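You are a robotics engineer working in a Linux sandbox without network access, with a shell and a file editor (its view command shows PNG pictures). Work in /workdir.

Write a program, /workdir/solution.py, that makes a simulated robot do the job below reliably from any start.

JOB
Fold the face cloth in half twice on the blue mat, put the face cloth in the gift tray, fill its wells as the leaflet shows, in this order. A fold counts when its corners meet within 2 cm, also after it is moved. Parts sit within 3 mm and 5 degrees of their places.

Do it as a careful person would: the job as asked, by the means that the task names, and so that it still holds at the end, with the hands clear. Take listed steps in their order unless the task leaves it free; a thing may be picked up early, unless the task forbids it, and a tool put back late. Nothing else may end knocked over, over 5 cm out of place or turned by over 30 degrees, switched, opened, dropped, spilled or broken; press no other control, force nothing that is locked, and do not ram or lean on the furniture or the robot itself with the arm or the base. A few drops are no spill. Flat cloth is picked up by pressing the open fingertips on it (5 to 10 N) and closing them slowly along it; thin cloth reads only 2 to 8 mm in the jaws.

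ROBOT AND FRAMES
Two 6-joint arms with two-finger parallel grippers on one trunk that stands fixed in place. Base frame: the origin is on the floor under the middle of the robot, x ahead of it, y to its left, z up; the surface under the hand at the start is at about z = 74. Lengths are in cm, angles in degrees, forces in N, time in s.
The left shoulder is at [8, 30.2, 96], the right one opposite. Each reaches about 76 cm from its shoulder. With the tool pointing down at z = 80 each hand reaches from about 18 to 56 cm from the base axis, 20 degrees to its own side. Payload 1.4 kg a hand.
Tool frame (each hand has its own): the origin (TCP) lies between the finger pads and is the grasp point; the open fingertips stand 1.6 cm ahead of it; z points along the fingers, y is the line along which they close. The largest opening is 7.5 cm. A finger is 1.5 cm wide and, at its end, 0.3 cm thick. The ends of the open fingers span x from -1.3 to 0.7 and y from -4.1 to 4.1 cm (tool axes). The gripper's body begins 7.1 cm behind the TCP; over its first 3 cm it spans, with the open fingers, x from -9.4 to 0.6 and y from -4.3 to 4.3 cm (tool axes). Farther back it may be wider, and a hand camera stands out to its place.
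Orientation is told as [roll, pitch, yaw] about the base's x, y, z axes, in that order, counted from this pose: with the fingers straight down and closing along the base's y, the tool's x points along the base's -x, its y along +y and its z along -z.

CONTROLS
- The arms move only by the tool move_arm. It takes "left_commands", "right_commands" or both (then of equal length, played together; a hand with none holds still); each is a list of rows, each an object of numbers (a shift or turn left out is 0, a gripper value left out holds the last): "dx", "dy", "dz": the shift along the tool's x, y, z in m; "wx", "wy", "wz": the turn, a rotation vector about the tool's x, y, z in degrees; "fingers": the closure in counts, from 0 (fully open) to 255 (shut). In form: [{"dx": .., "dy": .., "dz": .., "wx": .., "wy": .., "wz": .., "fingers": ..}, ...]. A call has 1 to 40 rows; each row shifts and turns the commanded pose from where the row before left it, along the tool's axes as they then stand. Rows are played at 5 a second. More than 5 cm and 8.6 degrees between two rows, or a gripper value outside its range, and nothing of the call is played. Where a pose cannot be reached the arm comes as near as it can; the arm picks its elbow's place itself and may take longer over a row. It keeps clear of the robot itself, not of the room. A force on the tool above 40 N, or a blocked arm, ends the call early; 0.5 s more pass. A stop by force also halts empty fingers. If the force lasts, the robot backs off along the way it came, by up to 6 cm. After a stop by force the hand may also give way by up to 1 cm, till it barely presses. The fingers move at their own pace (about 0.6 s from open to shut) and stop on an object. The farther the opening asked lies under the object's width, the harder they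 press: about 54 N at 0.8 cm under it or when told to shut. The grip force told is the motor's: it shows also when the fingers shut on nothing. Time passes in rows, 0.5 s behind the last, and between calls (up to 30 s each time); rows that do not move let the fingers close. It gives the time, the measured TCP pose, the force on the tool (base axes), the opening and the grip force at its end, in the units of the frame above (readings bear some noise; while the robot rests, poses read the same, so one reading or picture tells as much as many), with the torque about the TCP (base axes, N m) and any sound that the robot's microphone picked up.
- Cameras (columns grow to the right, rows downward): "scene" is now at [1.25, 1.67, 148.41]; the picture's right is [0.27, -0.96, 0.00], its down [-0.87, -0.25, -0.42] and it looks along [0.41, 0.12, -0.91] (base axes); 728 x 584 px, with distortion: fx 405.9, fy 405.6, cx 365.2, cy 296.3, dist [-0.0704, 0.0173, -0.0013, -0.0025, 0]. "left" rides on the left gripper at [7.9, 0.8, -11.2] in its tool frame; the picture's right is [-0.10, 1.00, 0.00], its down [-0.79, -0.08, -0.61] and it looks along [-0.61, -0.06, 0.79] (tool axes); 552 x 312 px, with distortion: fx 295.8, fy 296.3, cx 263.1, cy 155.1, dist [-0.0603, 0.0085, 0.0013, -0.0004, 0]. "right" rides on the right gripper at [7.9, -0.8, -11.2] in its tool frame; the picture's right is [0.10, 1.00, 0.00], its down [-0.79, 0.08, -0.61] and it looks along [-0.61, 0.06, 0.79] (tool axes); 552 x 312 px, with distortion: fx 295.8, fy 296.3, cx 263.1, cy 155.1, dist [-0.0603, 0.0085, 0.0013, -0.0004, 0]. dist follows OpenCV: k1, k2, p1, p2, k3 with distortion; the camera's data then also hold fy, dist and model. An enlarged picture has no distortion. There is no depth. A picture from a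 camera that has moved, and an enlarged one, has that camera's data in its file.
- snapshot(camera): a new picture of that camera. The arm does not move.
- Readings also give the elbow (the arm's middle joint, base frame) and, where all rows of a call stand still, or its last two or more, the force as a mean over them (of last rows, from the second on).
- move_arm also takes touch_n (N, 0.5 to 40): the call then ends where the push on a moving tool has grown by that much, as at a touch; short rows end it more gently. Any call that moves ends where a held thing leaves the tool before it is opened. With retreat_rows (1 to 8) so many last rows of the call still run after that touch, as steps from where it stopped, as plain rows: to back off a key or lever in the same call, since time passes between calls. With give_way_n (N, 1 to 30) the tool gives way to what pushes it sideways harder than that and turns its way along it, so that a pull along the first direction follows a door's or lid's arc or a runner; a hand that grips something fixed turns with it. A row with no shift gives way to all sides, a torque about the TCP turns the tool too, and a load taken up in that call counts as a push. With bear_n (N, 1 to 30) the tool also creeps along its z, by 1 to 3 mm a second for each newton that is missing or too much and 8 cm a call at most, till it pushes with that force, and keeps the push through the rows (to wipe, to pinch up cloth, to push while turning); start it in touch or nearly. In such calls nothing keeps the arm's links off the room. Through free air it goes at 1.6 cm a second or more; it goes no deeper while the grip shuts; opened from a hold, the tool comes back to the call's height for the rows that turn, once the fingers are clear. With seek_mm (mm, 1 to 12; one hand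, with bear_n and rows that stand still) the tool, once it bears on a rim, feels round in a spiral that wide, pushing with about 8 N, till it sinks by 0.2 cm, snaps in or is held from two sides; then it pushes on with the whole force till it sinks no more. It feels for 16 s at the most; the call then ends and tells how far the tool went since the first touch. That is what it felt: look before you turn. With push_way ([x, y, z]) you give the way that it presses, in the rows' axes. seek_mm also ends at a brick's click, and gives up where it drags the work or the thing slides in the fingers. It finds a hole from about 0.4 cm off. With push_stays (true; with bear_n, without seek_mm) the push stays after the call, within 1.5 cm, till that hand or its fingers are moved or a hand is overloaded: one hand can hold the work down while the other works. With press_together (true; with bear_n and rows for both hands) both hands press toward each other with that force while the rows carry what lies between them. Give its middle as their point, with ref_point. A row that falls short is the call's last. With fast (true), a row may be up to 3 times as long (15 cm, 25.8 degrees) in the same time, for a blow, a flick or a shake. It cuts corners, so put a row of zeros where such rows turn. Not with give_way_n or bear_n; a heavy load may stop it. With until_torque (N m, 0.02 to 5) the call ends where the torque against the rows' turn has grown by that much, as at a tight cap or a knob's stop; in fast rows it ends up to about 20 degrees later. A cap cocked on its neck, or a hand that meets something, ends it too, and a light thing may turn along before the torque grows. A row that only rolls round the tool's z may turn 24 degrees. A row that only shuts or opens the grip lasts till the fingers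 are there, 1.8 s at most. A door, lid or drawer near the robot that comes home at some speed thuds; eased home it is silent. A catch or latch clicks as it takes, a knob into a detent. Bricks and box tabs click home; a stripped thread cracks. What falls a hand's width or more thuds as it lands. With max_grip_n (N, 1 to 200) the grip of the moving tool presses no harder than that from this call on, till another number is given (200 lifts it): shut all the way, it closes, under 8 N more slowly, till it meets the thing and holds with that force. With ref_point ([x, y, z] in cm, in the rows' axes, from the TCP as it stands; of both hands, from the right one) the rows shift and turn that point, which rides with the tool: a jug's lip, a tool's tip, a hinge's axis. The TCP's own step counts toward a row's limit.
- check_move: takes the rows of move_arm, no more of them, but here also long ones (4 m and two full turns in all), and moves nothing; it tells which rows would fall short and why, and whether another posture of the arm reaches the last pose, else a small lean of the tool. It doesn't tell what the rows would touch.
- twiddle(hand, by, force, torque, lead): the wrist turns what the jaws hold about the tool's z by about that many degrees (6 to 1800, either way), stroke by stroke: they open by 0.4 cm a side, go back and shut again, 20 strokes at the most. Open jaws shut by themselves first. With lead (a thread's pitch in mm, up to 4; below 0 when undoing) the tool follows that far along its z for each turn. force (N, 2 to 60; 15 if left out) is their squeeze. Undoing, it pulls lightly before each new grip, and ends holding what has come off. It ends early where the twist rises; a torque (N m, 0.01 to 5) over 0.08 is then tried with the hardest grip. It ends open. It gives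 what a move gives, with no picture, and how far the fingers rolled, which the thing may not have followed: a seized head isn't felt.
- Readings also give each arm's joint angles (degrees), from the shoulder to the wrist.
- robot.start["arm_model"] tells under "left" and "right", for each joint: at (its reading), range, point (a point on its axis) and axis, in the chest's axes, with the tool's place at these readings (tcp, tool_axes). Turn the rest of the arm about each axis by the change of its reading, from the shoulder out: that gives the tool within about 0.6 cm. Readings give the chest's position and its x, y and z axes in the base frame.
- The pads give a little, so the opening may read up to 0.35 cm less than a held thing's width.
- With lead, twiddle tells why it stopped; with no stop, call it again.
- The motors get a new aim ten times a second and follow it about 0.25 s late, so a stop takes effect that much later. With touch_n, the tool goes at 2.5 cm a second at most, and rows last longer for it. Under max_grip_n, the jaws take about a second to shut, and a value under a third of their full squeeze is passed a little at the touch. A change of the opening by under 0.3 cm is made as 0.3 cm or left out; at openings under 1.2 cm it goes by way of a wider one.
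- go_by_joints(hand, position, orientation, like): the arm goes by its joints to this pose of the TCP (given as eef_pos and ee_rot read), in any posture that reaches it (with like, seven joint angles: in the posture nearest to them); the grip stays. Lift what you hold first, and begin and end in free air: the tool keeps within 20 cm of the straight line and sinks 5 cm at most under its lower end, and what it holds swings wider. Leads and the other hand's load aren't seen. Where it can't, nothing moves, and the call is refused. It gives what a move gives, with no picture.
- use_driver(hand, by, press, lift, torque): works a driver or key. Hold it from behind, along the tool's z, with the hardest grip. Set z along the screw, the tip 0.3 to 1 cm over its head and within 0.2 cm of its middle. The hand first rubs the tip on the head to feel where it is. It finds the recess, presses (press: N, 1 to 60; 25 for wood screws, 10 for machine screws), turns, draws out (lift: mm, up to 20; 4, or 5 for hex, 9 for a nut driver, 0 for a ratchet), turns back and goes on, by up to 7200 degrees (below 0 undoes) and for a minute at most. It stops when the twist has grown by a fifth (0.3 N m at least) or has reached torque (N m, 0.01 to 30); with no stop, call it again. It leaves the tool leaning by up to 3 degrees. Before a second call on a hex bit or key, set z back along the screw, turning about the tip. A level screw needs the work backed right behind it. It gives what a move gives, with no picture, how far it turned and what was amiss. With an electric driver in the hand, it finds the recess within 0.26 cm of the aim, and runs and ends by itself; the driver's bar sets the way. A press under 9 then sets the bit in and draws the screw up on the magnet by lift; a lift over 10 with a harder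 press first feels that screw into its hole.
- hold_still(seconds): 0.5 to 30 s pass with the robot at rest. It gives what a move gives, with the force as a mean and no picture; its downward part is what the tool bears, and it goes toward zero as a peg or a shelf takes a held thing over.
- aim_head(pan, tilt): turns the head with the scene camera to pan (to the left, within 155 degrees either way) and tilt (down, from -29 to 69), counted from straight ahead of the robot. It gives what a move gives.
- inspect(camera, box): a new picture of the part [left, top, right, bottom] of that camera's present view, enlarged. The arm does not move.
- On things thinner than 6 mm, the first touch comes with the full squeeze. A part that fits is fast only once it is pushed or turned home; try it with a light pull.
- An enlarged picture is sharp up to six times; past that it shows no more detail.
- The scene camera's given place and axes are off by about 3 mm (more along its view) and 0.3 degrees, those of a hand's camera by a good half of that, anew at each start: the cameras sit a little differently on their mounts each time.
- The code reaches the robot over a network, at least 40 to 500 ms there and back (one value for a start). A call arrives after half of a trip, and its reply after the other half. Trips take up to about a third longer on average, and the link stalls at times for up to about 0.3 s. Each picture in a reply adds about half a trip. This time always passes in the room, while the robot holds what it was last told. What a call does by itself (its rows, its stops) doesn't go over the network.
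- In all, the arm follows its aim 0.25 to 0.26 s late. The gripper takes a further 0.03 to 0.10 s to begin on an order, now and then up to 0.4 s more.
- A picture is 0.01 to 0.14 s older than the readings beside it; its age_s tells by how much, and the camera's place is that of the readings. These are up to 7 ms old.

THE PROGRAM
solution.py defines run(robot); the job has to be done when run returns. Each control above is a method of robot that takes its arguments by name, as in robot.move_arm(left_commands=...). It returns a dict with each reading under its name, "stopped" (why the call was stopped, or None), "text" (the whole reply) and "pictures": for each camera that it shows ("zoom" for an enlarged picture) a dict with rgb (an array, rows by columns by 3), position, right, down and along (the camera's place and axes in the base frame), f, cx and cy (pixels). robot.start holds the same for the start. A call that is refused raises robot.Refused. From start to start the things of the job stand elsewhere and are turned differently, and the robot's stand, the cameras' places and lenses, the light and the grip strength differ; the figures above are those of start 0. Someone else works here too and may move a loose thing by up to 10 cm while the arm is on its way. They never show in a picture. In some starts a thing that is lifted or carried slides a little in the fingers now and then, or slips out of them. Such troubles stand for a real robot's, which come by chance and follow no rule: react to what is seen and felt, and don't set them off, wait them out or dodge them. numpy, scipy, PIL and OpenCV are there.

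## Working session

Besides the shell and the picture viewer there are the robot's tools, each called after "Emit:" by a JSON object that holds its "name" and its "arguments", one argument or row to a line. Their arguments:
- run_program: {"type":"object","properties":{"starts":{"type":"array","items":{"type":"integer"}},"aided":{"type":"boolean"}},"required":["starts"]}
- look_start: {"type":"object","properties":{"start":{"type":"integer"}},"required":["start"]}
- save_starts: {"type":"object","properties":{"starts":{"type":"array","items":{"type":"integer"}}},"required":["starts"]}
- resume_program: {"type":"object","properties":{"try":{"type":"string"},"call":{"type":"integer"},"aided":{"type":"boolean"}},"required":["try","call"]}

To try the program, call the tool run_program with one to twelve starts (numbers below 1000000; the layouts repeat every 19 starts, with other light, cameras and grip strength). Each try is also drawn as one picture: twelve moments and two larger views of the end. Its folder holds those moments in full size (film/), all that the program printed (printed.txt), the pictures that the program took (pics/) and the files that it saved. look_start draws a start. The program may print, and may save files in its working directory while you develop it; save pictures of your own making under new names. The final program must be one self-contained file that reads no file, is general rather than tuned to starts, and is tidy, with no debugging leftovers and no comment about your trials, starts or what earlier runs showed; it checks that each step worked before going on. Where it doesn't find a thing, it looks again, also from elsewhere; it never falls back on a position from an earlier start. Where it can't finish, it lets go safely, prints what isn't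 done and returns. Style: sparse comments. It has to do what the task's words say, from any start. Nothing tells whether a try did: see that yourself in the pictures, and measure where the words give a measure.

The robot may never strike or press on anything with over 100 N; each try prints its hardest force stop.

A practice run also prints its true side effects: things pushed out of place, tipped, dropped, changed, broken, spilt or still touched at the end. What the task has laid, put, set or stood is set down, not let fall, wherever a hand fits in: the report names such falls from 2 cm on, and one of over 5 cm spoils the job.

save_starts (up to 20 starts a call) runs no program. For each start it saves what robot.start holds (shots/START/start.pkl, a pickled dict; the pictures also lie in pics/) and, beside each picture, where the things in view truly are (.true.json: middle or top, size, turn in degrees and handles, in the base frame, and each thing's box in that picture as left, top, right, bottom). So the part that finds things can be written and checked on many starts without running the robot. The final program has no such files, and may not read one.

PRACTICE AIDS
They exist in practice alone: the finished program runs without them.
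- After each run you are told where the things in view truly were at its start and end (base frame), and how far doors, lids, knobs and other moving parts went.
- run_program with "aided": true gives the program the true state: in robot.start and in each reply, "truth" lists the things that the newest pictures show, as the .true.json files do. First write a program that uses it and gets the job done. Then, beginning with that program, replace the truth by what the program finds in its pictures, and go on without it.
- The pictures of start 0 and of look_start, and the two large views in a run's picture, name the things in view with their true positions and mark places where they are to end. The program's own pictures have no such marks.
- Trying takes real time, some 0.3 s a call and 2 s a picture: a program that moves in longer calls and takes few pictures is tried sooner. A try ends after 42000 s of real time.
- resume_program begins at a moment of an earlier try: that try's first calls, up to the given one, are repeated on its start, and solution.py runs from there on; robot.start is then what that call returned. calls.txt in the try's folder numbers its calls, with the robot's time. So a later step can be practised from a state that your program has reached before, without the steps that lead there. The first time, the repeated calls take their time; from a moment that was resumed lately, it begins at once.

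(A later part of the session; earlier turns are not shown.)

```bash
cd /workdir && wc -l src/*.py && cat src/j_cloth.py
```

```text
   136 src/a_geom.py
    86 src/b_kin.py
   187 src/c_motion.py
   223 src/d_wood.py
    50 src/e_colour.py
   275 src/f_goods.py
   125 src/g_clothsee.py
    77 src/h_room.py
   253 src/i_worker.py
   457 src/j_cloth.py
   348 src/k_pack.py
    17 src/z_run.py
  2234 total


class Hold:
    """A hand at a point of the cloth's edge, or at many. A stage is: run in from that point, height, tip, opening."""

    def __init__(self, hand, flip, lean, edge, inward, floor=MAT_Z):
        self.hand, self.flip, self.lean = hand, flip, lean
        self.edge, self.inward = at(edge, floor), inward

    def moved(self, edge, inward, floor=MAT_Z):
        return Hold(self.hand, self.flip, self.lean, edge, inward, floor)

    def pose(self, stage):
        R = tipped(self.inward + 90 * self.flip, self.lean, self.inward, stage[2])
        p = self.edge + way(self.inward) * stage[0] + UP * stage[1] - R @ FINGERTIP
        return p, np.broadcast_to(R, p.shape + (3,))

    def path(self, stages):
        return [self.pose(stage) for stage in stages]

    def ease(self, room, stages):
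        ease = np.full(self.edge.shape[:-1] or 1, 1.8)
        for stage in stages:
            p, R = self.pose(stage)
            left = ease > 0
            if left.any():
                ease[left] = np.minimum(ease[left], room.ease(self.hand, p.reshape(-1, 3)[left], R.reshape(-1, 3, 3)[left], stage[3]))
        return ease


class Pinch:
    """The inner finger stands on the cloth at this depth, and the outer one slides in from beside the edge."""

    def __init__(self, depth, tip, press=0, least=0.0, held=0.0):
        self.depth, self.tip, self.press, self.least, self.held = depth, tip, press, least, held
        self.height = 0.5 + held / 2
        self.opening = min((depth + 0.9) / way(tip)[0], 7.5)
        self.stages = [self.stage(self.opening), self.stage(0.4, 4)]

    def stage(self, opening, lift=0):
        half = way(self.tip) * opening / 2
        return self.depth - half[0], 0.1 + abs(half[1]) + lift, self.tip, opening


class Folder:
    """Spreads the cloth, folds it twice and puts it in the tray."""
    CORNER, END, STACK, UNPINCH = Pinch(3.2, 0, 7, 0.15), Pinch(4.3, 4, 9, 0.58), Pinch(6.6, 10, 9, 0.5, 1.3), Pinch(6.6, -20)
    INSET, END_FROM_EDGE, STACK_FROM_END = 2.0, 4.3, 4.2
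    STRIPE, EVEN_GRIP, SPRING_BACK, END_RUN = 11.25, (0.55, 1.2), 1.0, {1: 0.4, -1: -0.3}
    # The second fold draws the outer layer in, so the first lays the inner one a little aside and slack.
    ASIDE, SLACK = 1.2, 0.4
    HANG = [(2, 16.5, 25, 0.4)] + [(-4, 27.9, 25, 0.4)] * 4
    LAY = [(-3, 25.4, 25, 0.4), (3.5, 21.4, 25, 0.4), (15.5, 9.4, 25, 0.4)]
    BACK = [(12, 9.5, 25, 0.4), (7, 5.8, 25, 0.4), (2.8, 2.6, 25, 0.4)]
    DROP = [(2.4, 1.8, 25, 3.0), (-0.3, 5.2, 17, 3.0), (-1.3, 8.6, 0, 3.0)]
    END_UP = [(7, 4.3, 0, 0.8)]
    END_OVER = [(-13.5, 8.5, -10, 0.8), (-7.1, 6.5, -25, 0.8)]
    END_DOWN = [(-3.9, 4, -25, 0.8), (-4.25, 4, -25, 0.8)]
    END_DROP = [(-3.85, 3, -25, 4.3), (-2.5, 3.5, 0, 4.3), (0.6, 4.1, 20, 4.3), (3.6, 4.6, 20, 4.3), (3.9, 8.5, 10, 4.3)]
    STACK_UP = [(8.5, 4.5, 25, 1.2), (11.3, 9, 25, 1.2), (12, 15.2, 25, 1.2)]
    STACK_DOWN = [(14, 14.7, 25, 1.2), (14, 9.2, 25, 1.2), (11, 6.5, 25, 1.2), (8.6, 4.5, 25, 1.2)]
    STACK_DROP = [(6.8, 2.6, 12, 1.2), UNPINCH.stage(1.2, 2.6), UNPINCH.stage(5.4, 1.9), UNPINCH.stage(5.4, 8)]

    def __init__(self, worker):
        self.worker, self.room = worker, worker.room
        self.ahead, self.side, self.seen = 0.0, 1, None
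        self.done, self.tried = 0, []
        self.ways = list(product(worker.hands, (1, -1), (0, 15, 30, -15)))

    def mask(self, view, area, in_tray=False):
        w = self.worker
        hidden = cover(view, [w.board.box()] + [w.tray.box()] * (not in_tray) + [f.solid() for f in w.found.values()], 2)
        shown = cover(view, [at(area, MAT_Z)]) & cover(view, [at(w.mat_area, MAT_Z)]) & ~(hidden | w.robot_in(view))
        return cloth_mask(view, w.mat, shown, in_tray)

    def outline(self, round_about=None, levels=(CLOTH_TOP,), in_tray=False):
        """The cloth's outline, from an enlarged picture of that area or of where it is found."""
        w = self.worker
        if round_about is None:
            view = w.snap()
            self.seen = self.mask(view, rectangle(((w.back - w.mat_front) / 2, 55), ((w.back + w.mat_front) / 2, 15)))
            round_about = outline_of(view, self.seen)
            if not len(round_about):
                raise Mishap('the cloth is not to be seen')
        low, high = round_about[:, :2].min(0) - 3, round_about[:, :2].max(0) + 3
        low[0] = max(low[0], w.mat_front + 0.3)
        area = rectangle((high - low) / 2, (high + low) / 2)
        view = w.zoom(w.view, at(area, MAT_Z + 1))
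        return outline_of(view, self.mask(view, area, in_tray), levels)

    def quad(self, layers, length):
        """The corners of the folded cloth, if it lies square with about that length."""
        quad = quad_of(self.outline(levels=CLOTH_TOP + np.array([0, 0.8 * (layers - 1)])), self.ahead)
        if quad is None or abs(dist(quad, np.roll(quad, -1, 0)) - [CLOTH_SIDE / 2, length] * 2).max() > 2.6:
            raise Mishap('the folded cloth does not lie square')
        self.ahead = heading(quad[2] - quad[1]) - 90
        return quad

    def unmoved(self):
        """Whether what shows of the cloth's rim is where it was seen."""
        w, view = self.worker, self.worker.snap()
        cloth, mat = cloth_and_mat(view, w.mat)
        clear = w.robot_in(view) == 0
        inside = clear & ndi.binary_erosion(self.seen, iterations=3)
        return (mat > np.maximum(cloth, 0.4))[inside].sum() < 30 + 0.03 * inside.sum()

    def edge_seen(self, hand, ends, out, height):
        """How far out from these two points the hand's camera sees the cloth's edge, or None."""
        view = self.worker.snap(hand)
        shown = self.worker.fingers_in(view, hand) == 0
        cloth = warm_share(view, shown & (cover(view, [np.vstack([ends - 3.2 * out, ends + 4.2 * out])]) > 0))
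        return edge_offsets(view, cloth * shown, (1 - cloth) * shown, ends[:, :2], out, MAT_Z + height, 3.2)

    def sighted(self, hold, height):
        """The hold, moved onto the cloth's edge as the hand's own camera sees it."""
        out = -way(hold.inward)
        offsets = self.edge_seen(hold.hand, hold.edge + np.cross(UP, out) * [[-1.8], [1.8]], out, height)
        if offsets is None:
            return hold
        if abs(offsets.mean()) > 2.2:
            raise Mishap('the edge of the cloth is not where it was')
        return hold.moved(hold.edge + out * offsets.mean(), hold.inward)

    def slide(self, hold, stages, openings, shift=0.0, **options):
        """Moves the hand in step with its fingers, which are quicker by a row."""
        poses = hold.path(stages[1:] + stages[-1:] * 2)
        self.worker.move({hold.hand: [(p + shift, R, opening) for (p, R), opening in zip(poses, np.r_[openings, openings[-1]])]}, **options)

    def pinch(self, hold, pinch):
        w, hand = self.worker, hold.hand
        above, R = hold.pose(pinch.stage(pinch.opening))
        w.go(hand, above + UP * 1.3)
        w.settle([hand])
        push = dict(bear_n=pinch.press, push_way=(R.T @ -UP).tolist())
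        w.stay(hand, 7, may_stop=True, **dict(push, bear_n=3.0))
        w.stay(hand, 7, may_stop=True, **push)
        miss, openings = hand.p - above, np.linspace(pinch.opening, 0, 9)
        self.slide(hold, [pinch.stage(a) for a in openings.clip(pinch.held)], openings, miss, may_stop=True, max_grip_n=200, **push)
        if hand.opening > pinch.held + 1.4 or hand.grip < 5:
            w.jaws([hand], 0)
        caught = hand.opening
        w.go(hand, hand.p + UP * 1.5)
        return caught > pinch.least and hand.opening > 0.15

    def put_back(self, hold, pinch):
        openings, lift = np.linspace(0.8, pinch.opening, 6), 0.5 if hold.hand.opening > 0.15 else 4
        self.worker.move({hold.hand: hold.path([pinch.stage(0.8, lift)])})
        self.slide(hold, [pinch.stage(a, lift) for a in openings], openings, may_stop=True)
        self.worker.move({hold.hand: hold.path([pinch.stage(pinch.opening, 4)])}, step=2)

    def grasp(self, holds, pinch, tries=1, wanted=(0.0, 7.5)):
        """Pinches the cloth, and puts it back if the fingers do not hold the wanted thickness."""
        w = self.worker
        for hold in holds:
            w.jaws([hold.hand], pinch.opening)
            w.travel(hold.hand, *hold.pose(pinch.stage(pinch.opening, 4)))
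        if not self.unmoved():
            raise Mishap('the cloth was moved')
        if w.tray_moved():
            raise Mishap('the tray was moved')
        for hold in holds:
            for _ in range(tries):
                hold = self.sighted(hold, pinch.height)
                if self.pinch(hold, pinch) and wanted[0] < hold.hand.opening < wanted[1]:
                    break
                self.put_back(hold, pinch)
            else:
                raise Mishap('the %s fingers did not catch the cloth well' % hold.hand.name)

    def carry(self, holds, stages, step=1.5):
        self.worker.move({hold.hand: hold.path(stages) for hold in holds}, step=step)
        if any(hold.hand.opening < 0.15 for hold in holds):
            raise Mishap('the cloth slipped from the fingers')

    def hanging(self, hands):
        """A solid round the cloth that hangs from these hands."""
        spread = 5 if len(hands) > 1 else 8
        below = [hand.p + grid((-spread, spread), (-spread, spread), (0, MAT_Z - hand.p[2])) for hand in hands]
        return [np.vstack(below)]

    def let_go(self, holds, stages):
        w, hands = self.worker, [hold.hand for hold in holds]
        self.carry(holds, stages[:1])
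        w.jaws(hands, stages[0][3])
        self.carry(holds, stages[1:], 2)
        w.park(*hands)

    def corner_hold(self, hand, flip, lean, corner, yaw, side):
        """A hand on the edge that leaves the corner with that heading; side is 1 at the edge's left end."""
        return Hold(hand, flip, lean, corner + way(yaw)[..., :2] * self.INSET, yaw - 90 * side)

    def corner_holds(self, ends):
        """For the right and the left hand, the ways to hold its end of an edge."""
        return [[self.corner_hold(hand, hand.side, lean, *end, hand.side) for lean in leans]
                for hand, end, leans in zip(self.worker.hands[::-1], ends, ((20, 30, 10, 38), (10, 20, 0, 30)))]

    def apart(self, *holds):
        """The gap between the two hands as they pinch."""
        one, other = (Room.BALLS[:, :3] @ R.T + p for p, R in (hold.pose(self.CORNER.stage(0.4)) for hold in holds))
        return (dist(one[:, None], other) - Room.BALLS[:, 3:] - Room.BALLS[:, 3]).min()

    def plan_corners(self, pairs):
        """Holds for both hands on one of these pairs of corners, or None."""
        for right, left in pairs:
            ways = self.corner_holds([(right.p, right.ahead), (left.p, left.behind)])
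            ways = [[(hold.ease(self.room, self.CORNER.stages)[0], i, hold) for i, hold in enumerate(some)] for some in ways]
            fit, holds = max(((min(one, other, self.apart(a, b) - 1.5, 1.0) - (i + j) / 50, [a, b])
                              for (one, i, a), (other, j, b) in product(*ways)), key=lambda option: option[0])
            if fit > 0.45:
                return holds

    def gaps(self, rims):
        return np.minimum(self.room.gap(rims, far=5.0), rims[..., 0].min(-1) - self.worker.mat_front + 1)

    def drags(self, outline, held, other, side):
        """Ways to drag one corner till its edge is taut: how well both hands then get at that edge, the hold, and where it ends."""
        goals = held.p + grid(np.arange(-20, 21, 2), np.arange(-20, 21, 2))
        goals = goals[dist(goals, other.p) > (25 if other.flaw < 2.2 else 32)]
        if held.flaw > 3.5 or not len(goals):
            return
        trails = goals + unit(other.p - goals) * np.minimum(dist(goals, other.p), 26.5)[:, None]
        rim, yaws = outline[::8], heading(trails - goals)
        share = (dist(rim, other.p) / (dist(rim, other.p) + dist(rim, held.p)))[:, None]
        swept = rim + share * (goals - held.p)[:, None] + (1 - share) * (trails - other.p)[:, None]
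        value = np.minimum(self.gaps(at(swept, MAT_Z)), 3.5) / 2 - dist(goals, held.p) / 15 - held.flaw / 5
        ways = self.corner_holds([(goals, yaws), (trails, yaws + 180)][::-side])
        value += np.min([np.max([hold.ease(self.room, self.CORNER.stages) for hold in some], 0) for some in ways], 0).clip(-3, 1.3)
        some, yaw = np.argsort(-value)[:25], held.behind if side > 0 else held.ahead
        for how in self.ways:
            hold, there = self.corner_hold(*how, held.p, yaw, side), self.corner_hold(*how, goals[some], yaws[some], side)
            ease = np.minimum(hold.ease(self.room, self.CORNER.stages), there.ease(self.room, self.DROP)).clip(max=1.0)
            total = value[some] + ease + 5 * (ease > 0.3) - abs(hold.lean) / 100 - abs(wrap(yaws[some] - yaw)) / 150
            best = total.argmax()
            if ease[best] > 0:
                yield total[best], hold, hold.moved(there.edge[best], there.inward[best])

    def plan_drag(self, outline, pairs):
        """Where no two corners show on one edge, a corner's edge is drawn out of the heap."""
        edges = [(pair[k], pair[1 - k], 2 * k - 1) for pair in pairs[:1] for k in (0, 1)]
        edges = edges or [(corner, Corner(outline, round((corner.run - side * CLOTH_SIDE) / 0.2)), side)
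                          for corner in corners_of(outline)[:3] for side in (1, -1)]
        drags = [drag for edge in edges for drag in self.drags(outline, *edge)]
        if not drags:
            raise Mishap('no corner of the cloth is in reach')
        return max(drags, key=lambda drag: drag[0])[1:]

    def free_corners(self):
        """Holds on two corners of one edge; the cloth is dragged by one corner until there are such."""
        for _ in range(4):
            outline = self.outline()
            pairs = corner_pairs(outline)
            holds = self.plan_corners(pairs)
            if holds:
                return holds
            hold, there = self.plan_drag(outline, pairs)
            self.grasp([hold], self.CORNER, 2)
            self.carry([there], self.BACK[-1:])
            self.let_go([there], self.DROP)
        raise Mishap('two corners of the cloth could not be got at')

    def edge_hold(self, hand, lean, origin, ahead, slack=0.0):
        """A hand at its end of the edge that has its middle at origin; the more it leans, the lower its corner hangs."""
        place = origin + way(ahead + 90)[..., :2] * hand.side * ((CLOTH_SIDE - slack) / 2 - self.INSET)
        return Hold(hand, -hand.side, lean, place, ahead, MAT_Z + lean / 30)

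    def tray_holds(self, hold, middle):
        """The four ways to lay the cloth in the tray; middle is from the held edge to its middle, along and across."""
        tray = self.worker.tray
        inward = tray.pose[2] + 90 * np.arange(4)
        return hold.moved(tray.world(Tray.COMPARTMENT) - turn(UP, inward) @ at(middle, 0), inward, MAT_Z + Tray.FLOOR)

    def plan_spread(self, holds):
        """Where to lay the cloth out so that all later steps are in reach: its near edge's middle, heading, leans, and the end to fold over."""
        w, room = self.worker, self.room
        x = grid(np.arange(max(27, w.mat_front + 4.5), 39, 1.5), np.arange(-2, 38, 0.75), np.arange(-18, 19, 6))
        rim = along(rectangle((8.5, CLOTH_SIDE / 2), (8.5, 0)), 1.5)[0]
        gaps = self.gaps(at(x[:, None, :2], MAT_Z) + at(rim, 0) @ turn(UP, x[:, 2]).swapaxes(1, 2))
        x, gaps = (a[gaps > min(1.5, gaps.max() - 0.5)] for a in (x, gaps))
        leans, stages = (10, 20, 30), [self.HANG[-1], self.LAY[-1]] + self.DROP
        first = np.array([[self.edge_hold(hold.hand, lean, x[:, :2], x[:, 2]).ease(room, stages) - abs(lean - hold.lean) / 40
                           for lean in leans] for hold in holds])
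        keep = np.argsort(-first.max(1).min(0) - np.minimum(gaps, 3.5) / 2)[:300]
        x, gaps, first, scores = x[keep], gaps[keep], first[..., keep], []
        for side in (1, -1):
            def end(side, run):
                return x[:, :2] + (way(x[:, 2]) * run + way(x[:, 2] + 90) * side * CLOTH_SIDE / 2)[:, :2], x[:, 2] - 90 * side
            second = [self.second_ease(Hold(*how, *end(side, 4.5)), end(-side, 4.5)[0]) for how in self.ways]
            near = x[:, :2] - way(x[:, 2] + 90)[:, :2] * side * (CLOTH_SIDE / 2 - self.STACK_FROM_END)
            third = [self.stack_ease(Hold(*how, near, x[:, 2]), (7.2 + self.SPRING_BACK, side * (7 - self.STACK_FROM_END))).max(0) for how in self.ways]
            ease = np.array([*first.max(1), np.max(second, 0), np.max(third, 0)])
            scores.append(ease.min(0) + 0.1 * ease.sum(0) + np.minimum(gaps, 3.5) / 2 - abs(x[:, 2]) / 60 - x[:, 0] / 60 + 0.15 * side)
        other, best = np.unravel_index(np.argmax(scores), np.shape(scores))
        return x[best, :2], x[best, 2], [leans[e[:, best].argmax()] for e in first], 1 - 2 * other

    def fold_once(self):
        """Hangs the cloth by two corners, lays over half of it down, and brings those corners back onto the other two."""
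        w, holds = self.worker, self.free_corners()
        origin, ahead, leans, self.side = self.plan_spread(holds)
        hands = [hold.hand for hold in holds]

        def edge(slack=0.0):
            return [self.edge_hold(hand, lean, origin, ahead, slack) for hand, lean in zip(hands, leans)]
        self.grasp(holds, self.CORNER, 3)
        self.carry(holds, [self.CORNER.stage(0.4, 6.5)], 2.5)
        w.settle(hands, 0.3, 1)
        self.carry(edge(), self.HANG, 2.5)
        if w.tray_moved(self.hanging(hands)):
            origin, ahead, leans, self.side = self.plan_spread(holds)
            self.carry(edge(), self.HANG[1:], 2.5)
        for again in range(3):
            if again:
                self.carry(edge(), self.LAY[1::-1] + self.HANG[1:], 2.5)
            self.carry(edge(), self.LAY)
            corners = self.laid_corners(origin, ahead)
            if corners is not None:
                break
        else:
            raise Mishap('the cloth did not lie out flat')
        self.ahead, shifts = heading(corners[1] - corners[0]) - 90, np.zeros(2)
        for enough in (0.5, 0.6, np.inf):
            origin = corners.mean(0) + (way(self.ahead) * shifts.mean() - way(self.ahead + 90) * self.side * self.ASIDE)[:2]
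            ahead = self.ahead + np.degrees((shifts[0] - shifts[1]) / CLOTH_SIDE)
            self.carry(edge(self.SLACK), self.BACK)
            w.settle(hands, 0.2, 2)
            leads = self.corner_leads(corners)
            if leads is None or abs(leads).max() < enough:
                break
            self.carry(edge(self.SLACK), self.BACK[1::-1])
            shifts = (shifts - 0.8 * leads).clip(-1.3, 1.3)
        self.let_go(edge(self.SLACK), self.DROP)

    def laid_corners(self, origin, ahead):
        """The right and the left corner that lie on the mat; None unless a straight edge runs between them."""
        outline = self.outline(origin + rectangle((5, 15), (2, 0)) @ turn(UP, ahead)[:2, :2].T)
        found = [corner for corner in corners_of(outline) if corner.flaw < 3]
        ends = [origin + way(ahead + 90 * side)[:2] * CLOTH_SIDE / 2 for side in (-1, 1)]
        corners = np.array([min((corner.p for corner in found), key=lambda p: dist(p, end), default=origin) for end in ends])
        if dist(corners, ends).max() < 6 and abs(dist(*corners) - CLOTH_SIDE) < 1.3:
            run, off = ((outline - corners.mean(0)) @ turn(UP, heading(corners[1] - corners[0]))[:2, :2]).T
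            if np.ptp(off[(abs(run) < 12.5) & (off > -4)]) < 0.85:
                return corners

    def corner_leads(self, corners):
        """How far the two held corners would come to lie ahead of these, told by the stripe on the top layer."""
        w, out = self.worker, way(self.ahead)
        view = w.zoom(w.view, [at(corners, MAT_Z) + out * run for run in (-3, 17)])
        shares = colour_shares(view, w.mat)
        return edge_offsets(view, shares['cream'] + shares['white'], shares['purple'], corners + out[:2] * self.STRIPE, out, MAT_Z + 2)

    def second_ease(self, hold, goal):
        return np.minimum(hold.ease(self.room, self.END.stages),
                          hold.moved(goal, hold.inward).ease(self.room, self.END_OVER + self.END_DROP)).clip(max=1.3) - (hold.lean / 30) ** 2

    def choose(self, edge, inward, score):
        """The best hold at this point of an edge; one that has failed before counts for less."""
        how = max(self.ways, key=lambda how: score(Hold(*how, edge, inward)) - 0.15 * self.tried.count(how))
        self.tried.append(how)
        return Hold(*how, edge, inward)

    def onto_end(self, hold, corner):
        """The hold, moved onto the end that lies at this corner as the hand's own camera sees it."""
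        out = way(hold.inward)
        offsets = self.edge_seen(hold.hand, at(corner, MAT_Z) + way(self.ahead) * [[0.5], [11]], out, 1.2)
        run = (at(corner, MAT_Z) - hold.edge) @ out + (-0.3 if offsets is None else offsets[0])
        return hold.moved(hold.edge + out * (run + self.END_RUN[self.side]), hold.inward)

    def fold_twice(self):
        """Brings one end over onto the other."""
        w, quad = self.worker, self.quad(2, CLOTH_SIDE)
        near = quad[[0, 3]]
        start, goal = (near + unit(quad[[1, 2]] - near) * self.END_FROM_EDGE)[::-self.side]
        hold = self.choose(start, self.ahead - 90 * self.side, lambda hold: self.second_ease(hold, goal)[0] + 0.1 * hold.flip * self.side)
        self.grasp([hold], self.END, wanted=self.EVEN_GRIP if len(self.tried) < 3 else (0.0, 7.5))
        self.carry([hold], self.END_UP)
        over = hold.moved(goal, hold.inward)
        self.carry([over], self.END_OVER)
        over = self.onto_end(over, near[::self.side][0])
        self.carry([over], self.END_DOWN)
        w.settle([hold.hand], 0.15, 2)
        self.let_go([over], self.END_DROP)

    def stack_ease(self, hold, middle):
        there = self.tray_holds(hold, middle).ease(self.room, self.STACK_DOWN[:2] + self.STACK_DROP)
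        return np.minimum(hold.ease(self.room, self.STACK.stages + self.STACK_UP[-1:]), there[:, None]) - abs(hold.lean) / 60

    def near_edge(self, quad):
        """Where the folded cloth is held, the heading in from there, and the way from there to its middle."""
        open_end, spine = quad[[0, 3][::self.side]]
        edge, inward = open_end + unit(spine - open_end) * self.STACK_FROM_END, heading(quad[0] - quad[3]) + 90
        return edge, inward, turn(UP, -inward)[:2, :2] @ (quad.mean(0) - edge) + [self.SPRING_BACK, 0]

    def unpinch(self, hold):
        """Lets go while the inner finger pins the layers, so that they do not slide."""
        w, openings = self.worker, np.linspace(1.2, 5.4, 6)
        self.carry([hold], self.STACK_DROP[:2])
        w.settle([hold.hand], 0.2, 1)
        self.carry([hold], [self.UNPINCH.stage(1.2, 1.9)])
        self.slide(hold, [self.UNPINCH.stage(a, 1.9) for a in openings], openings)
        self.carry([hold], self.STACK_DROP[-1:])

    def to_tray(self):
        """Lifts the folded cloth by its near edge and drags it down into the tray."""
        w, (edge, inward, middle) = self.worker, self.near_edge(self.quad(4, CLOTH_SIDE / 2))

        def scores(hold):
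            turns = wrap(self.tray_holds(hold, middle).inward - inward)
            return np.minimum(self.stack_ease(hold, middle)[:, 0], 1.2 - abs(hold.lean) / 60) - abs(turns) / 600
        hold = self.choose(edge, inward, lambda hold: scores(hold).max())
        hand = hold.hand
        self.grasp([hold], self.STACK)
        self.carry([hold], self.STACK_UP)
        w.settle([hand], 0.3, 1)
        for _ in range(4):
            there, best = self.tray_holds(hold, middle), scores(hold).argmax()
            over = hold.moved(there.edge[best], there.inward[best], there.edge[best, 2])
            above = over.pose(self.STACK_DOWN[0])
            w.move({hand: list(zip(*hand.kin.arc(hand.aim, above, 4))) + [above] * 3}, step=2.5)
            if not w.tray_moved(self.hanging([hand])):
                self.carry([over], self.STACK_DOWN[1:])
                if not w.tray_moved(self.hanging([hand])):
                    break
                self.carry([over], self.STACK_UP)
        with suppress(Mishap):
            self.unpinch(over)
        self.back_off()

    def check_in_tray(self):
        w = self.worker
        area = w.tray.world(at(rectangle((9.5, 9.5), Tray.COMPARTMENT[:2]), 0))
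        outline = self.outline(area, CLOTH_TOP + Tray.FLOOR + np.array([0, 2.4]), True)
        if len(outline) < 150 or outside_by(area[:, :2], outline).max() > 1.5:
            raise Mishap('the cloth does not lie in the tray')
        w.cloth_packed = True

    def back_off(self):
        """Lays down what the hands hold of the cloth, and takes them away."""
        w = self.worker
        for hand in w.hands:
            hand.resync()
        holding = [hand for hand in w.hands if hand.width == 0 and hand.opening > 0.15]
        if holding:
            drops = [max(0, hand.p[2] - MAT_Z - 7) for hand in holding]
            w.move({hand: [(hand.p + drop * (way(self.ahead) / 2 - UP), hand.R)] for hand, drop in zip(holding, drops)}, 1.5, may_stop=True)
        away = [hand for hand in w.hands if not w.parked(hand)]
        if away:
            w.jaws(away, 4.0, may_stop=True)
            w.move({hand: [(at(hand.p, max(hand.p[2], MAT_Z + 12)), hand.R)] for hand in away}, 2, may_stop=True)
        for hand in away:
            w.park(hand)

    def step(self):
        self.worker.survey()
        (self.fold_once, self.fold_twice, self.to_tray, self.check_in_tray)[self.done]()
        self.done, self.tried = self.done + 1, []

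    def fold_and_pack(self):
        persist(self.step, self.back_off, lambda: self.done == 4, 11)
```

```bash
cd /workdir && cat src/k_pack.py src/z_run.py
```

```text
PAD = np.array([-0.3, 0.0, 0.9])
YAWS = np.arange(0.0, 360.0, 15.0)


def turns_left(R):
    """By how many quarter turns a good with these axes is from standing upright."""
    return int(round(1 - R[2, 2]))


class Grip:
    """The fingers on a good that lies level with these axes; p and R are the good's pose in the tool's axes."""

    def __init__(self, good, axes, yaw, lean):
        self.good, self.yaw, self.lean = good, yaw, lean
        self.R = grip_axes(yaw, lean).T @ axes
        self.p = PAD - self.R[:, 2] * good.handle * (turns_left(axes) < 2)
        self.width = good.extent(self.R[1])
        self.opening = min(self.width + 1.8, 7.5)
        self.cost = abs(lean - 10) / 100 + self.width / 20

    @property
    def points(self):
        return self.good.corners @ self.R.T + self.p

    def tool(self, p, R):
        """The tool's pose when the good has this one."""
        R = R @ self.R.T
        return p - R @ self.p, R

    def leans(self):
        """The leans at which the good can be set down, each with its axes there at no yaw."""
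        leans = [lean for lean in self.lean + np.array([0, -90, 90]) if abs(lean) < 65]
        return [(lean, self.good.levelled(grip_axes(0, lean) @ self.R)) for lean in leans]


def grips_on(good, axes):
    upright = abs(axes[2, 2]) > 0.9
    yaws = YAWS if good.round and upright else heading(axes[:, 0 if upright else 2]) + 90 * np.arange(4)
    grips = [Grip(good, axes, yaw, lean) for yaw in yaws for lean in (range(-20, 41, 10) if upright else range(-45, 51, 5))]
    return [grip for grip in grips if grip.width < 6.8 and (good.name != 'brush' or abs(grip.R[1, 2]) < 0.5 or not upright)]


class Planner:
    """Chooses a good's next move: into its well, or to a spot on the mat from which it gets nearer to that."""
    ENOUGH = 0.25

    def __init__(self, worker, good, failed=()):
        self.worker, self.room, self.good, self.failed, self.known = worker, worker.room, good, failed, {}
        spots = at(grid(np.arange(max(26, worker.mat_front + 6), 49, 3.0), np.arange(-12, 46, 3.0)), MAT_Z)
        gaps = self.room.gap(spots[:, None], but=[good.name], far=9.0)
        costs = dist(spots[:, :2], (34, 8)) / 40 - gaps / 6
        chosen = np.argsort(costs)[:36]
        chosen = chosen[gaps[chosen] > min(5.5, gaps.max() - 0.5)]
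        self.spots, self.costs = spots[chosen], (costs[chosen] - costs.min()) / 2

    def ease(self, hand, p, R, opening, back):
        return np.minimum(*(self.room.ease(hand, q, R, opening, [self.good.name]) for q in (p, p + back))).clip(max=1.0)

    def at_pick(self, hand, grips, found):
        p, R = map(np.array, zip(*(grip.tool(found.p, found.R) for grip in grips)))
        ease = np.zeros(len(grips))
        for opening in {grip.opening for grip in grips}:
            some = np.array([grip.opening == opening for grip in grips])
            ease[some] = self.ease(hand, p[some] + UP * 0.2, R[some], opening, -Packer.HOVER * R[some, :, 2])
        return ease - abs(R[:, 2, 1]) / 2

    def on_mat(self, hand, grip, lean, axes):
        """For each spot and yaw of the tool, how well the good is set down or picked up there."""
        height = self.good.extent(axes[2]) / 2 - (grip_axes(0, lean) @ grip.p)[2]
        key = hand, lean, round(height, 1)
            p, R = np.repeat(self.spots + UP * height, len(YAWS), 0), np.tile(grip_axes(YAWS, lean), (len(self.spots), 1, 1))
            self.known[key] = self.ease(hand, p + UP * 0.2, R, 7.0, -Packer.HOVER * R[..., 2]).reshape(-1, len(YAWS))

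    def at_well(self, hand, grip):
        """How well the good goes into its well in this grip, and its best axes there."""
        seat, axes = seated(self.good, self.worker.tray), grip.leans()[0][1]
        yaws = YAWS if self.good.round else heading(seat.R[:, 0]) - heading(axes[:, 0]) + np.array([0, 180])
        key = hand, grip.lean, grip.width, self.good.round or round(yaws[0]) % 360
            p, R = grip.tool(seat.p, turn(UP, yaws) @ axes)
            ease = np.minimum(self.ease(hand, p + UP * 0.7, R, grip.width + 0.8, 3.5 * UP) + 0.3, hand.margin(p, R) / 8)
            self.known[key] = ease.clip(max=1.0) + np.minimum(hand.margin(p, R), 40) / 400 - 0.1
        return self.known[key].max(), turn(UP, yaws[self.known[key].argmax()]) @ axes

    def onward(self, axes):
        """For each spot and each turn of the good there, how well its next step forward can be done."""
        key = tuple((axes[:, 2] if self.good.round else axes.ravel()).round().astype(int))
            best = np.full((len(self.spots), len(YAWS)), -1.0)
            for hand, grip in product(self.worker.hands, grips_on(self.good, axes)):
                goals = [self.on_mat(hand, grip, *down).max() for down in grip.leans() if turns_left(down[1]) < turns_left(axes)]
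                goal = self.at_well(hand, grip)[0] if turns_left(axes) == 0 else max(goals, default=0)
                if goal > 0:
                    here = np.roll(self.on_mat(hand, grip, grip.lean, axes), -round(grip.yaw / 15), 1)
                    best = np.maximum(best, np.minimum(here, goal) - grip.cost / 2)
            self.known[key] = best

    def moves(self, hand, grip, pick, direct):
        """Where the good can go in this grip: value, fit, hand, grip, place and axes; no place means its well."""
        turns = turns_left(grip.leans()[0][1])
        if direct and turns == 0:
            ease, axes = self.at_well(hand, grip)
            fit = min(pick, ease)
            yield fit + 0.1 * (pick + ease) + 3 * (fit > 2 * self.ENOUGH) - grip.cost, fit, hand, grip, None, axes
        for lean, axes in grip.leans():
            if turns_left(axes) <= turns:
                fit = np.minimum(pick, self.on_mat(hand, grip, lean, axes))
                value = fit + np.minimum(self.onward(axes), 0.8) - self.costs[:, None] - abs(wrap(YAWS - grip.yaw)) / 900 - grip.cost - 1
                value += (fit > self.ENOUGH) * (turns - turns_left(axes)) * 1.5
                i, j = np.unravel_index(value.argmax(), value.shape)
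                yield value[i, j], fit[i, j], hand, grip, self.spots[i] + UP * self.good.extent(axes[2]) / 2, turn(UP, YAWS[j]) @ axes

    def choose(self, moves):
        def worth(move):
            value, _, hand, grip = move[:4]
            return value - 0.3 * sum(hand is h and grip.width == g.width and abs(grip.lean - g.lean) <= 10 for h, g in self.failed)
        moves = [move for move in moves if move[1] > 0.05]
        if not moves:
            raise Mishap('the %s is out of reach' % self.good.name)
        self.best = max(moves, key=worth)
        return self.best[2:]

    def plan(self, found):
        level = self.good.levelled(found.R)
        grips, flat = grips_on(self.good, level), tilt_of(found.R @ level.T) < 6
        return self.choose(move for hand in self.worker.hands for grip, pick in zip(grips, self.at_pick(hand, grips, found))
                           if pick > 0 for move in self.moves(hand, grip, pick, flat))


class Packer:
    """Takes the goods to their wells."""
    HOVER = 6.0
    ASIDE = {'left': (15, 30, 88.5), 'right': (-25, 30, 88.5)}
    DEPTH = Tray.FOAM - Tray.FLOOR
    # Where a good is tried, in mm ahead and aside; the hand's camera is least sure along its view.
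    FEELERS = ((-1, 0), (-3.5, 0), (1.5, 0), (-2, 2), (-2, -2), (-6, 0), (-4.5, 2), (-4.5, -2), (0.5, 2), (0.5, -2),
               (4, 0), (-7, 2), (-7, -2), (3, 2), (3, -2))

    def __init__(self, worker):
        self.worker, self.room, self.failed = worker, worker.room, []

    def pick(self, hand, grip, found):
        w = self.worker
        p, R = grip.tool(found.p, found.R)
        w.jaws([hand], grip.opening)
        w.travel(hand, p - R[:, 2] * self.HOVER, R)
        seen = found
        for back, reach, blurs in ((3.5, 0.5, COARSE), (1.8, 0.2, ())):
            view, before = w.snap(hand), seen
            sight = Sight(view, w.mat, found.p, w.fingers_in(view, hand))
            seen = free_fit(sight, before, np.eye(3), np.array([reach, reach, 0.05, 1, 1, 2]), blurs + FINE)
            self.note('pick', hand, view, seen, before)
            if seen.score < 0.62 or dist(seen.p, before.p) > 3 * reach:
                raise Mishap('the %s is not where it was' % found.good.name)
            p = grip.tool(seen.p, found.R)[0]
            w.go(hand, p - R[:, 2] * back, R, step=2)
            w.settle([hand], 0.15, 1)
        w.go(hand, p, step=1)
        w.settle([hand], 0.15, 2)
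        w.jaws([hand], 0, max_grip_n=30 if found.good.round else 48)
        if abs(hand.opening + 0.1 - grip.width) > 0.5:
            raise Mishap('the fingers did not close on the %s' % found.good.name)
        grip.p = grip.p + hand.R.T @ (p - hand.p) * [1, 0, 1]
        hand.load = grip
        w.lose(found.good, p)

    def note(self, *a):
        pass

    def feel(self, hand, view):
        """Finds how the good sits in the fingers."""
        w, grip = self.worker, hand.load
        held = Found(grip.good, hand.p + hand.R @ grip.p, hand.R @ grip.R)
        sight = Sight(view, w.mat, held.p, w.fingers_in(view, hand))
        ray, across = unit(held.p - view.pos), hand.R[:, 1]
        seen = free_fit(sight, held, np.c_[np.cross(across, ray), across, ray], np.array([0.2, 0.08, 0.4, 0.2, 0.4, 0.3]), FINE)
        self.note('feel', hand, view, seen, held)
        grip.p, grip.R = hand.R.T @ (seen.p - hand.p), hand.R.T @ seen.R
        return seen

    def bear(self, hand, force, rows, **options):
        self.worker.stay(hand, rows, bear_n=force, push_way=(hand.R.T @ -UP).tolist(), **options)

    def release(self, hand, spare):
        w, width = self.worker, hand.load.width
        w.jaws([hand], min(width + spare, 7.5))
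        hand.load = None
        hand.resync()
        w.go(hand, hand.p - unit(hand.R[:, 2] - UP) * self.HOVER, step=2)

    def set_down(self, hand, p, R):
        w, grip = self.worker, hand.load
        w.travel(hand, *grip.tool(p + UP * 1.5, R))
        self.feel(hand, w.snap(hand))
        w.go(hand, *grip.tool(p + UP * 0.4, R), step=1)
        w.settle([hand], 0.2, 1)
        self.bear(hand, 4, 6)
        found = Found(grip.good, at(hand.p + hand.R @ grip.p, p[2]), R)
        self.release(hand, 1.8)
        w.place(found)

    def sight_well(self, hand, R):
        """Brings the good over its well; gives the tool's pose with the good seated, as the hand's camera sees both."""
        w, grip = self.worker, hand.load
        seat, drift = seated(grip.good, w.tray).p, np.zeros(6)
        w.travel(hand, *grip.tool(seat + UP * (self.DEPTH + 2.8), R))
        for prior, height in (((0.6, 0.4), 1.4), ((0.25, 0.15), 0.6)):
            view = w.snap(hand)
            held = self.feel(hand, view)
            hidden = cover(view.shifted(drift), w.others(grip.good) + w.cloth_solid(w.tray), 4)
            hidden |= w.fingers_in(view, hand) | cover(view, [held.solid()], 2)
            placed = place_camera(view.shifted(drift), w.tray, hidden, prior)
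            if placed is None:
                raise Mishap('the tray is not where it was')
            drift = drift + placed[0]
            back = from_rotvec(-drift[:3])
            goal = Found(grip.good, view.pos + back @ (seat - view.pos - drift[3:]), back @ R)
            self.note('well', hand, view, goal, held)
            p, axes = grip.tool(goal.p, goal.R)
            self.lower(hand, p + UP * (self.DEPTH + height), axes)
        return p, axes

    def lower(self, hand, p, R):
        """The joints' friction acts alike only on the way down, so each correction comes from above."""
        hand.resync()
        self.worker.move({hand: [(p + UP * 0.7, R), (p, R)]}, step=0.5)
        if dist(hand.p, p) > 1.5:
            raise Mishap('the well is out of reach')

    def try_well(self, hand, p, R, rim):
        """Lets the good down at this pose of the tool; gives how far above that it comes to rest."""
        for _ in range(4):
            if dist(hand.p[:2], p[:2]) < 0.08 and hand.p[2] > p[2] + rim + 0.2:
                break
            self.lower(hand, p + UP * (rim + 0.6), R)
        self.bear(hand, 5, 8)
        return hand.p[2] - p[2]

    def insert(self, hand, R):
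        """Feels round the well till the good sinks in; the fingertips may then stand on the foam."""
        p, R = self.sight_well(hand, R)
        tips = (finger_points(hand.opening) @ R.T + p)[:, 2].min()
        sunk, heights = 0.45 + np.clip(MAT_Z + Tray.FOAM - tips, 0, 0.3), [self.DEPTH]
        for shift in at(self.FEELERS, 0) / 10 @ turn(UP, heading(-R[:, 0])).T:
            rim = np.median(heights)
            heights.append(self.try_well(hand, p + shift, R, rim))
            if heights[-1] < max(sunk, rim - 0.85):
                return self.release(hand, 0.8)
        raise Mishap('the %s did not go into its well' % hand.load.good.name)

    def check_seated(self, good):
        """Looks whether the good stands in its well; if not, it counts as loose again."""
        w, seat = self.worker, seated(good, self.worker.tray)
        nearer = [solid for solid in w.others(good) if dist(solid.mean(0), w.view.pos) < dist(seat.p, w.view.pos)]
        sight = w.sight(w.zoom(w.view, seat.solid(), 12), seat.p, nearer + w.cloth_solid(w.tray), MAT_Z + Tray.FOAM)
        inside = free_fit(sight, seat, seat.R, np.array([0.1, 0.1, 0.03, 0.5, 0.5, 1.5]), FINE)
        amiss = free_fit(sight, seat, seat.R, np.array([0.5, 0.5, 0.5, 8, 8, 8]), COARSE + FINE)
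        self.note('seat', None, sight.view, inside, amiss)
        w.packed = [other for other in w.packed if other is not good]
        if inside.score < max(0.7, amiss.score - 0.15) or dist(inside.p, seat.p) > 0.36:
            w.lose(good, seat.p)
            if amiss.score > 0.9:
                w.place(amiss)
            raise Mishap('the %s does not sit in its well' % good.name)
        w.packed.append(good)
        w.place(seat)

    def onward(self, hand, direct):
        planner = Planner(self.worker, hand.load.good)
        return planner.choose(planner.moves(hand, hand.load, 1.0, direct))[2:]

    def deliver(self, hand, p, R):
        w, grip = self.worker, hand.load
        if p is not None:
            self.set_down(hand, p, R)
            return w.park(hand)
        self.failed.append((hand, grip))
        self.insert(hand, R)
        w.park(hand)
        w.find_tray()
        self.check_seated(grip.good)

    def step(self, good):
        """Makes the good's next move. One that did not go in is set down for a new grip, unless the tray was moved."""
        w = self.worker
        for hand in w.hands:
            if hand.load:
                return self.deliver(hand, *self.onward(hand, w.tray_moved()))
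        w.survey()
        if good.name not in w.found:
            raise Mishap('the %s is not to be seen' % good.name)
        found = w.close_look(w.found[good.name])
        if dist(found.p, seated(good, w.tray).p) < 0.4 and tilt_of(found.R) < 8:
            return w.packed.append(good)
        try:
            hand, grip, p, R = Planner(w, good, self.failed).plan(found)
            self.failed.append((hand, grip))
            self.pick(hand, grip, found)
            self.failed.pop()
        except Mishap:
            w.doubt(found)
            raise
        self.deliver(hand, p, R)

    def back_off(self):
        """Gets the hands out of the way after a mishap; a good that is still held goes aside, out of the tray's sight line."""
        w = self.worker
        for hand in w.hands:
            hand.resync()
            if hand.load and hand.opening > hand.load.width - 0.6:
                w.go(hand, hand.p + UP * 3)
                w.travel(hand, *hand.kin.pose(np.r_[self.ASIDE[hand.name], hand.kin.polar(hand.p, hand.R)[3:]]))
            elif not w.parked(hand):
                if hand.load:
                    w.lose(hand.load.good, hand.p)
                hand.load = None
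                w.jaws([hand], min(7.5, hand.opening + 1.5), may_stop=True)
                w.go(hand, hand.p - unit(hand.R[:, 2] - UP) * self.HOVER, step=2, may_stop=True)
                w.park(hand)

    def pack(self, good):
        self.failed = []
        persist(lambda: self.step(good), self.back_off, lambda: good in self.worker.packed, 14)

    def fill_wells(self):
        """Packs the goods in order, and looks at them all once more at the end."""
        w = self.worker
        for _ in range(3):
            for good in w.goods:
                if good not in w.packed:
                    self.pack(good)
            for good in w.goods[:-1]:
                with suppress(Mishap):
                    self.check_seated(good)
            if len(w.packed) == len(w.goods):
                return
        raise Mishap('the goods do not stay in their wells')

    def put_away(self):
        """Sets a good that is still held down on the mat."""
        for hand in self.worker.hands:
            if hand.load:
                self.set_down(hand, *self.onward(hand, False))


def run(robot):
    worker = Worker(robot)
    folder, packer = Folder(worker), Packer(worker)
    try:
        worker.get_ready()
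        folder.fold_and_pack()
        packer.fill_wells()
        print('The cloth is folded and in the tray, and the wells are filled.')
    except (Mishap, robot.Refused) as mishap:
        left = ['first fold', 'second fold'][folder.done:] + ['cloth into the tray'] * (not worker.cloth_packed)
        left += ['%s into its well' % good.name for good in worker.goods if good not in worker.packed]
        print('Stopped, as %s. Not done: %s.' % (mishap, ', '.join(left)))
        for tidy in (packer.put_away, packer.back_off):
            with suppress(Mishap, robot.Refused):
                tidy()
```

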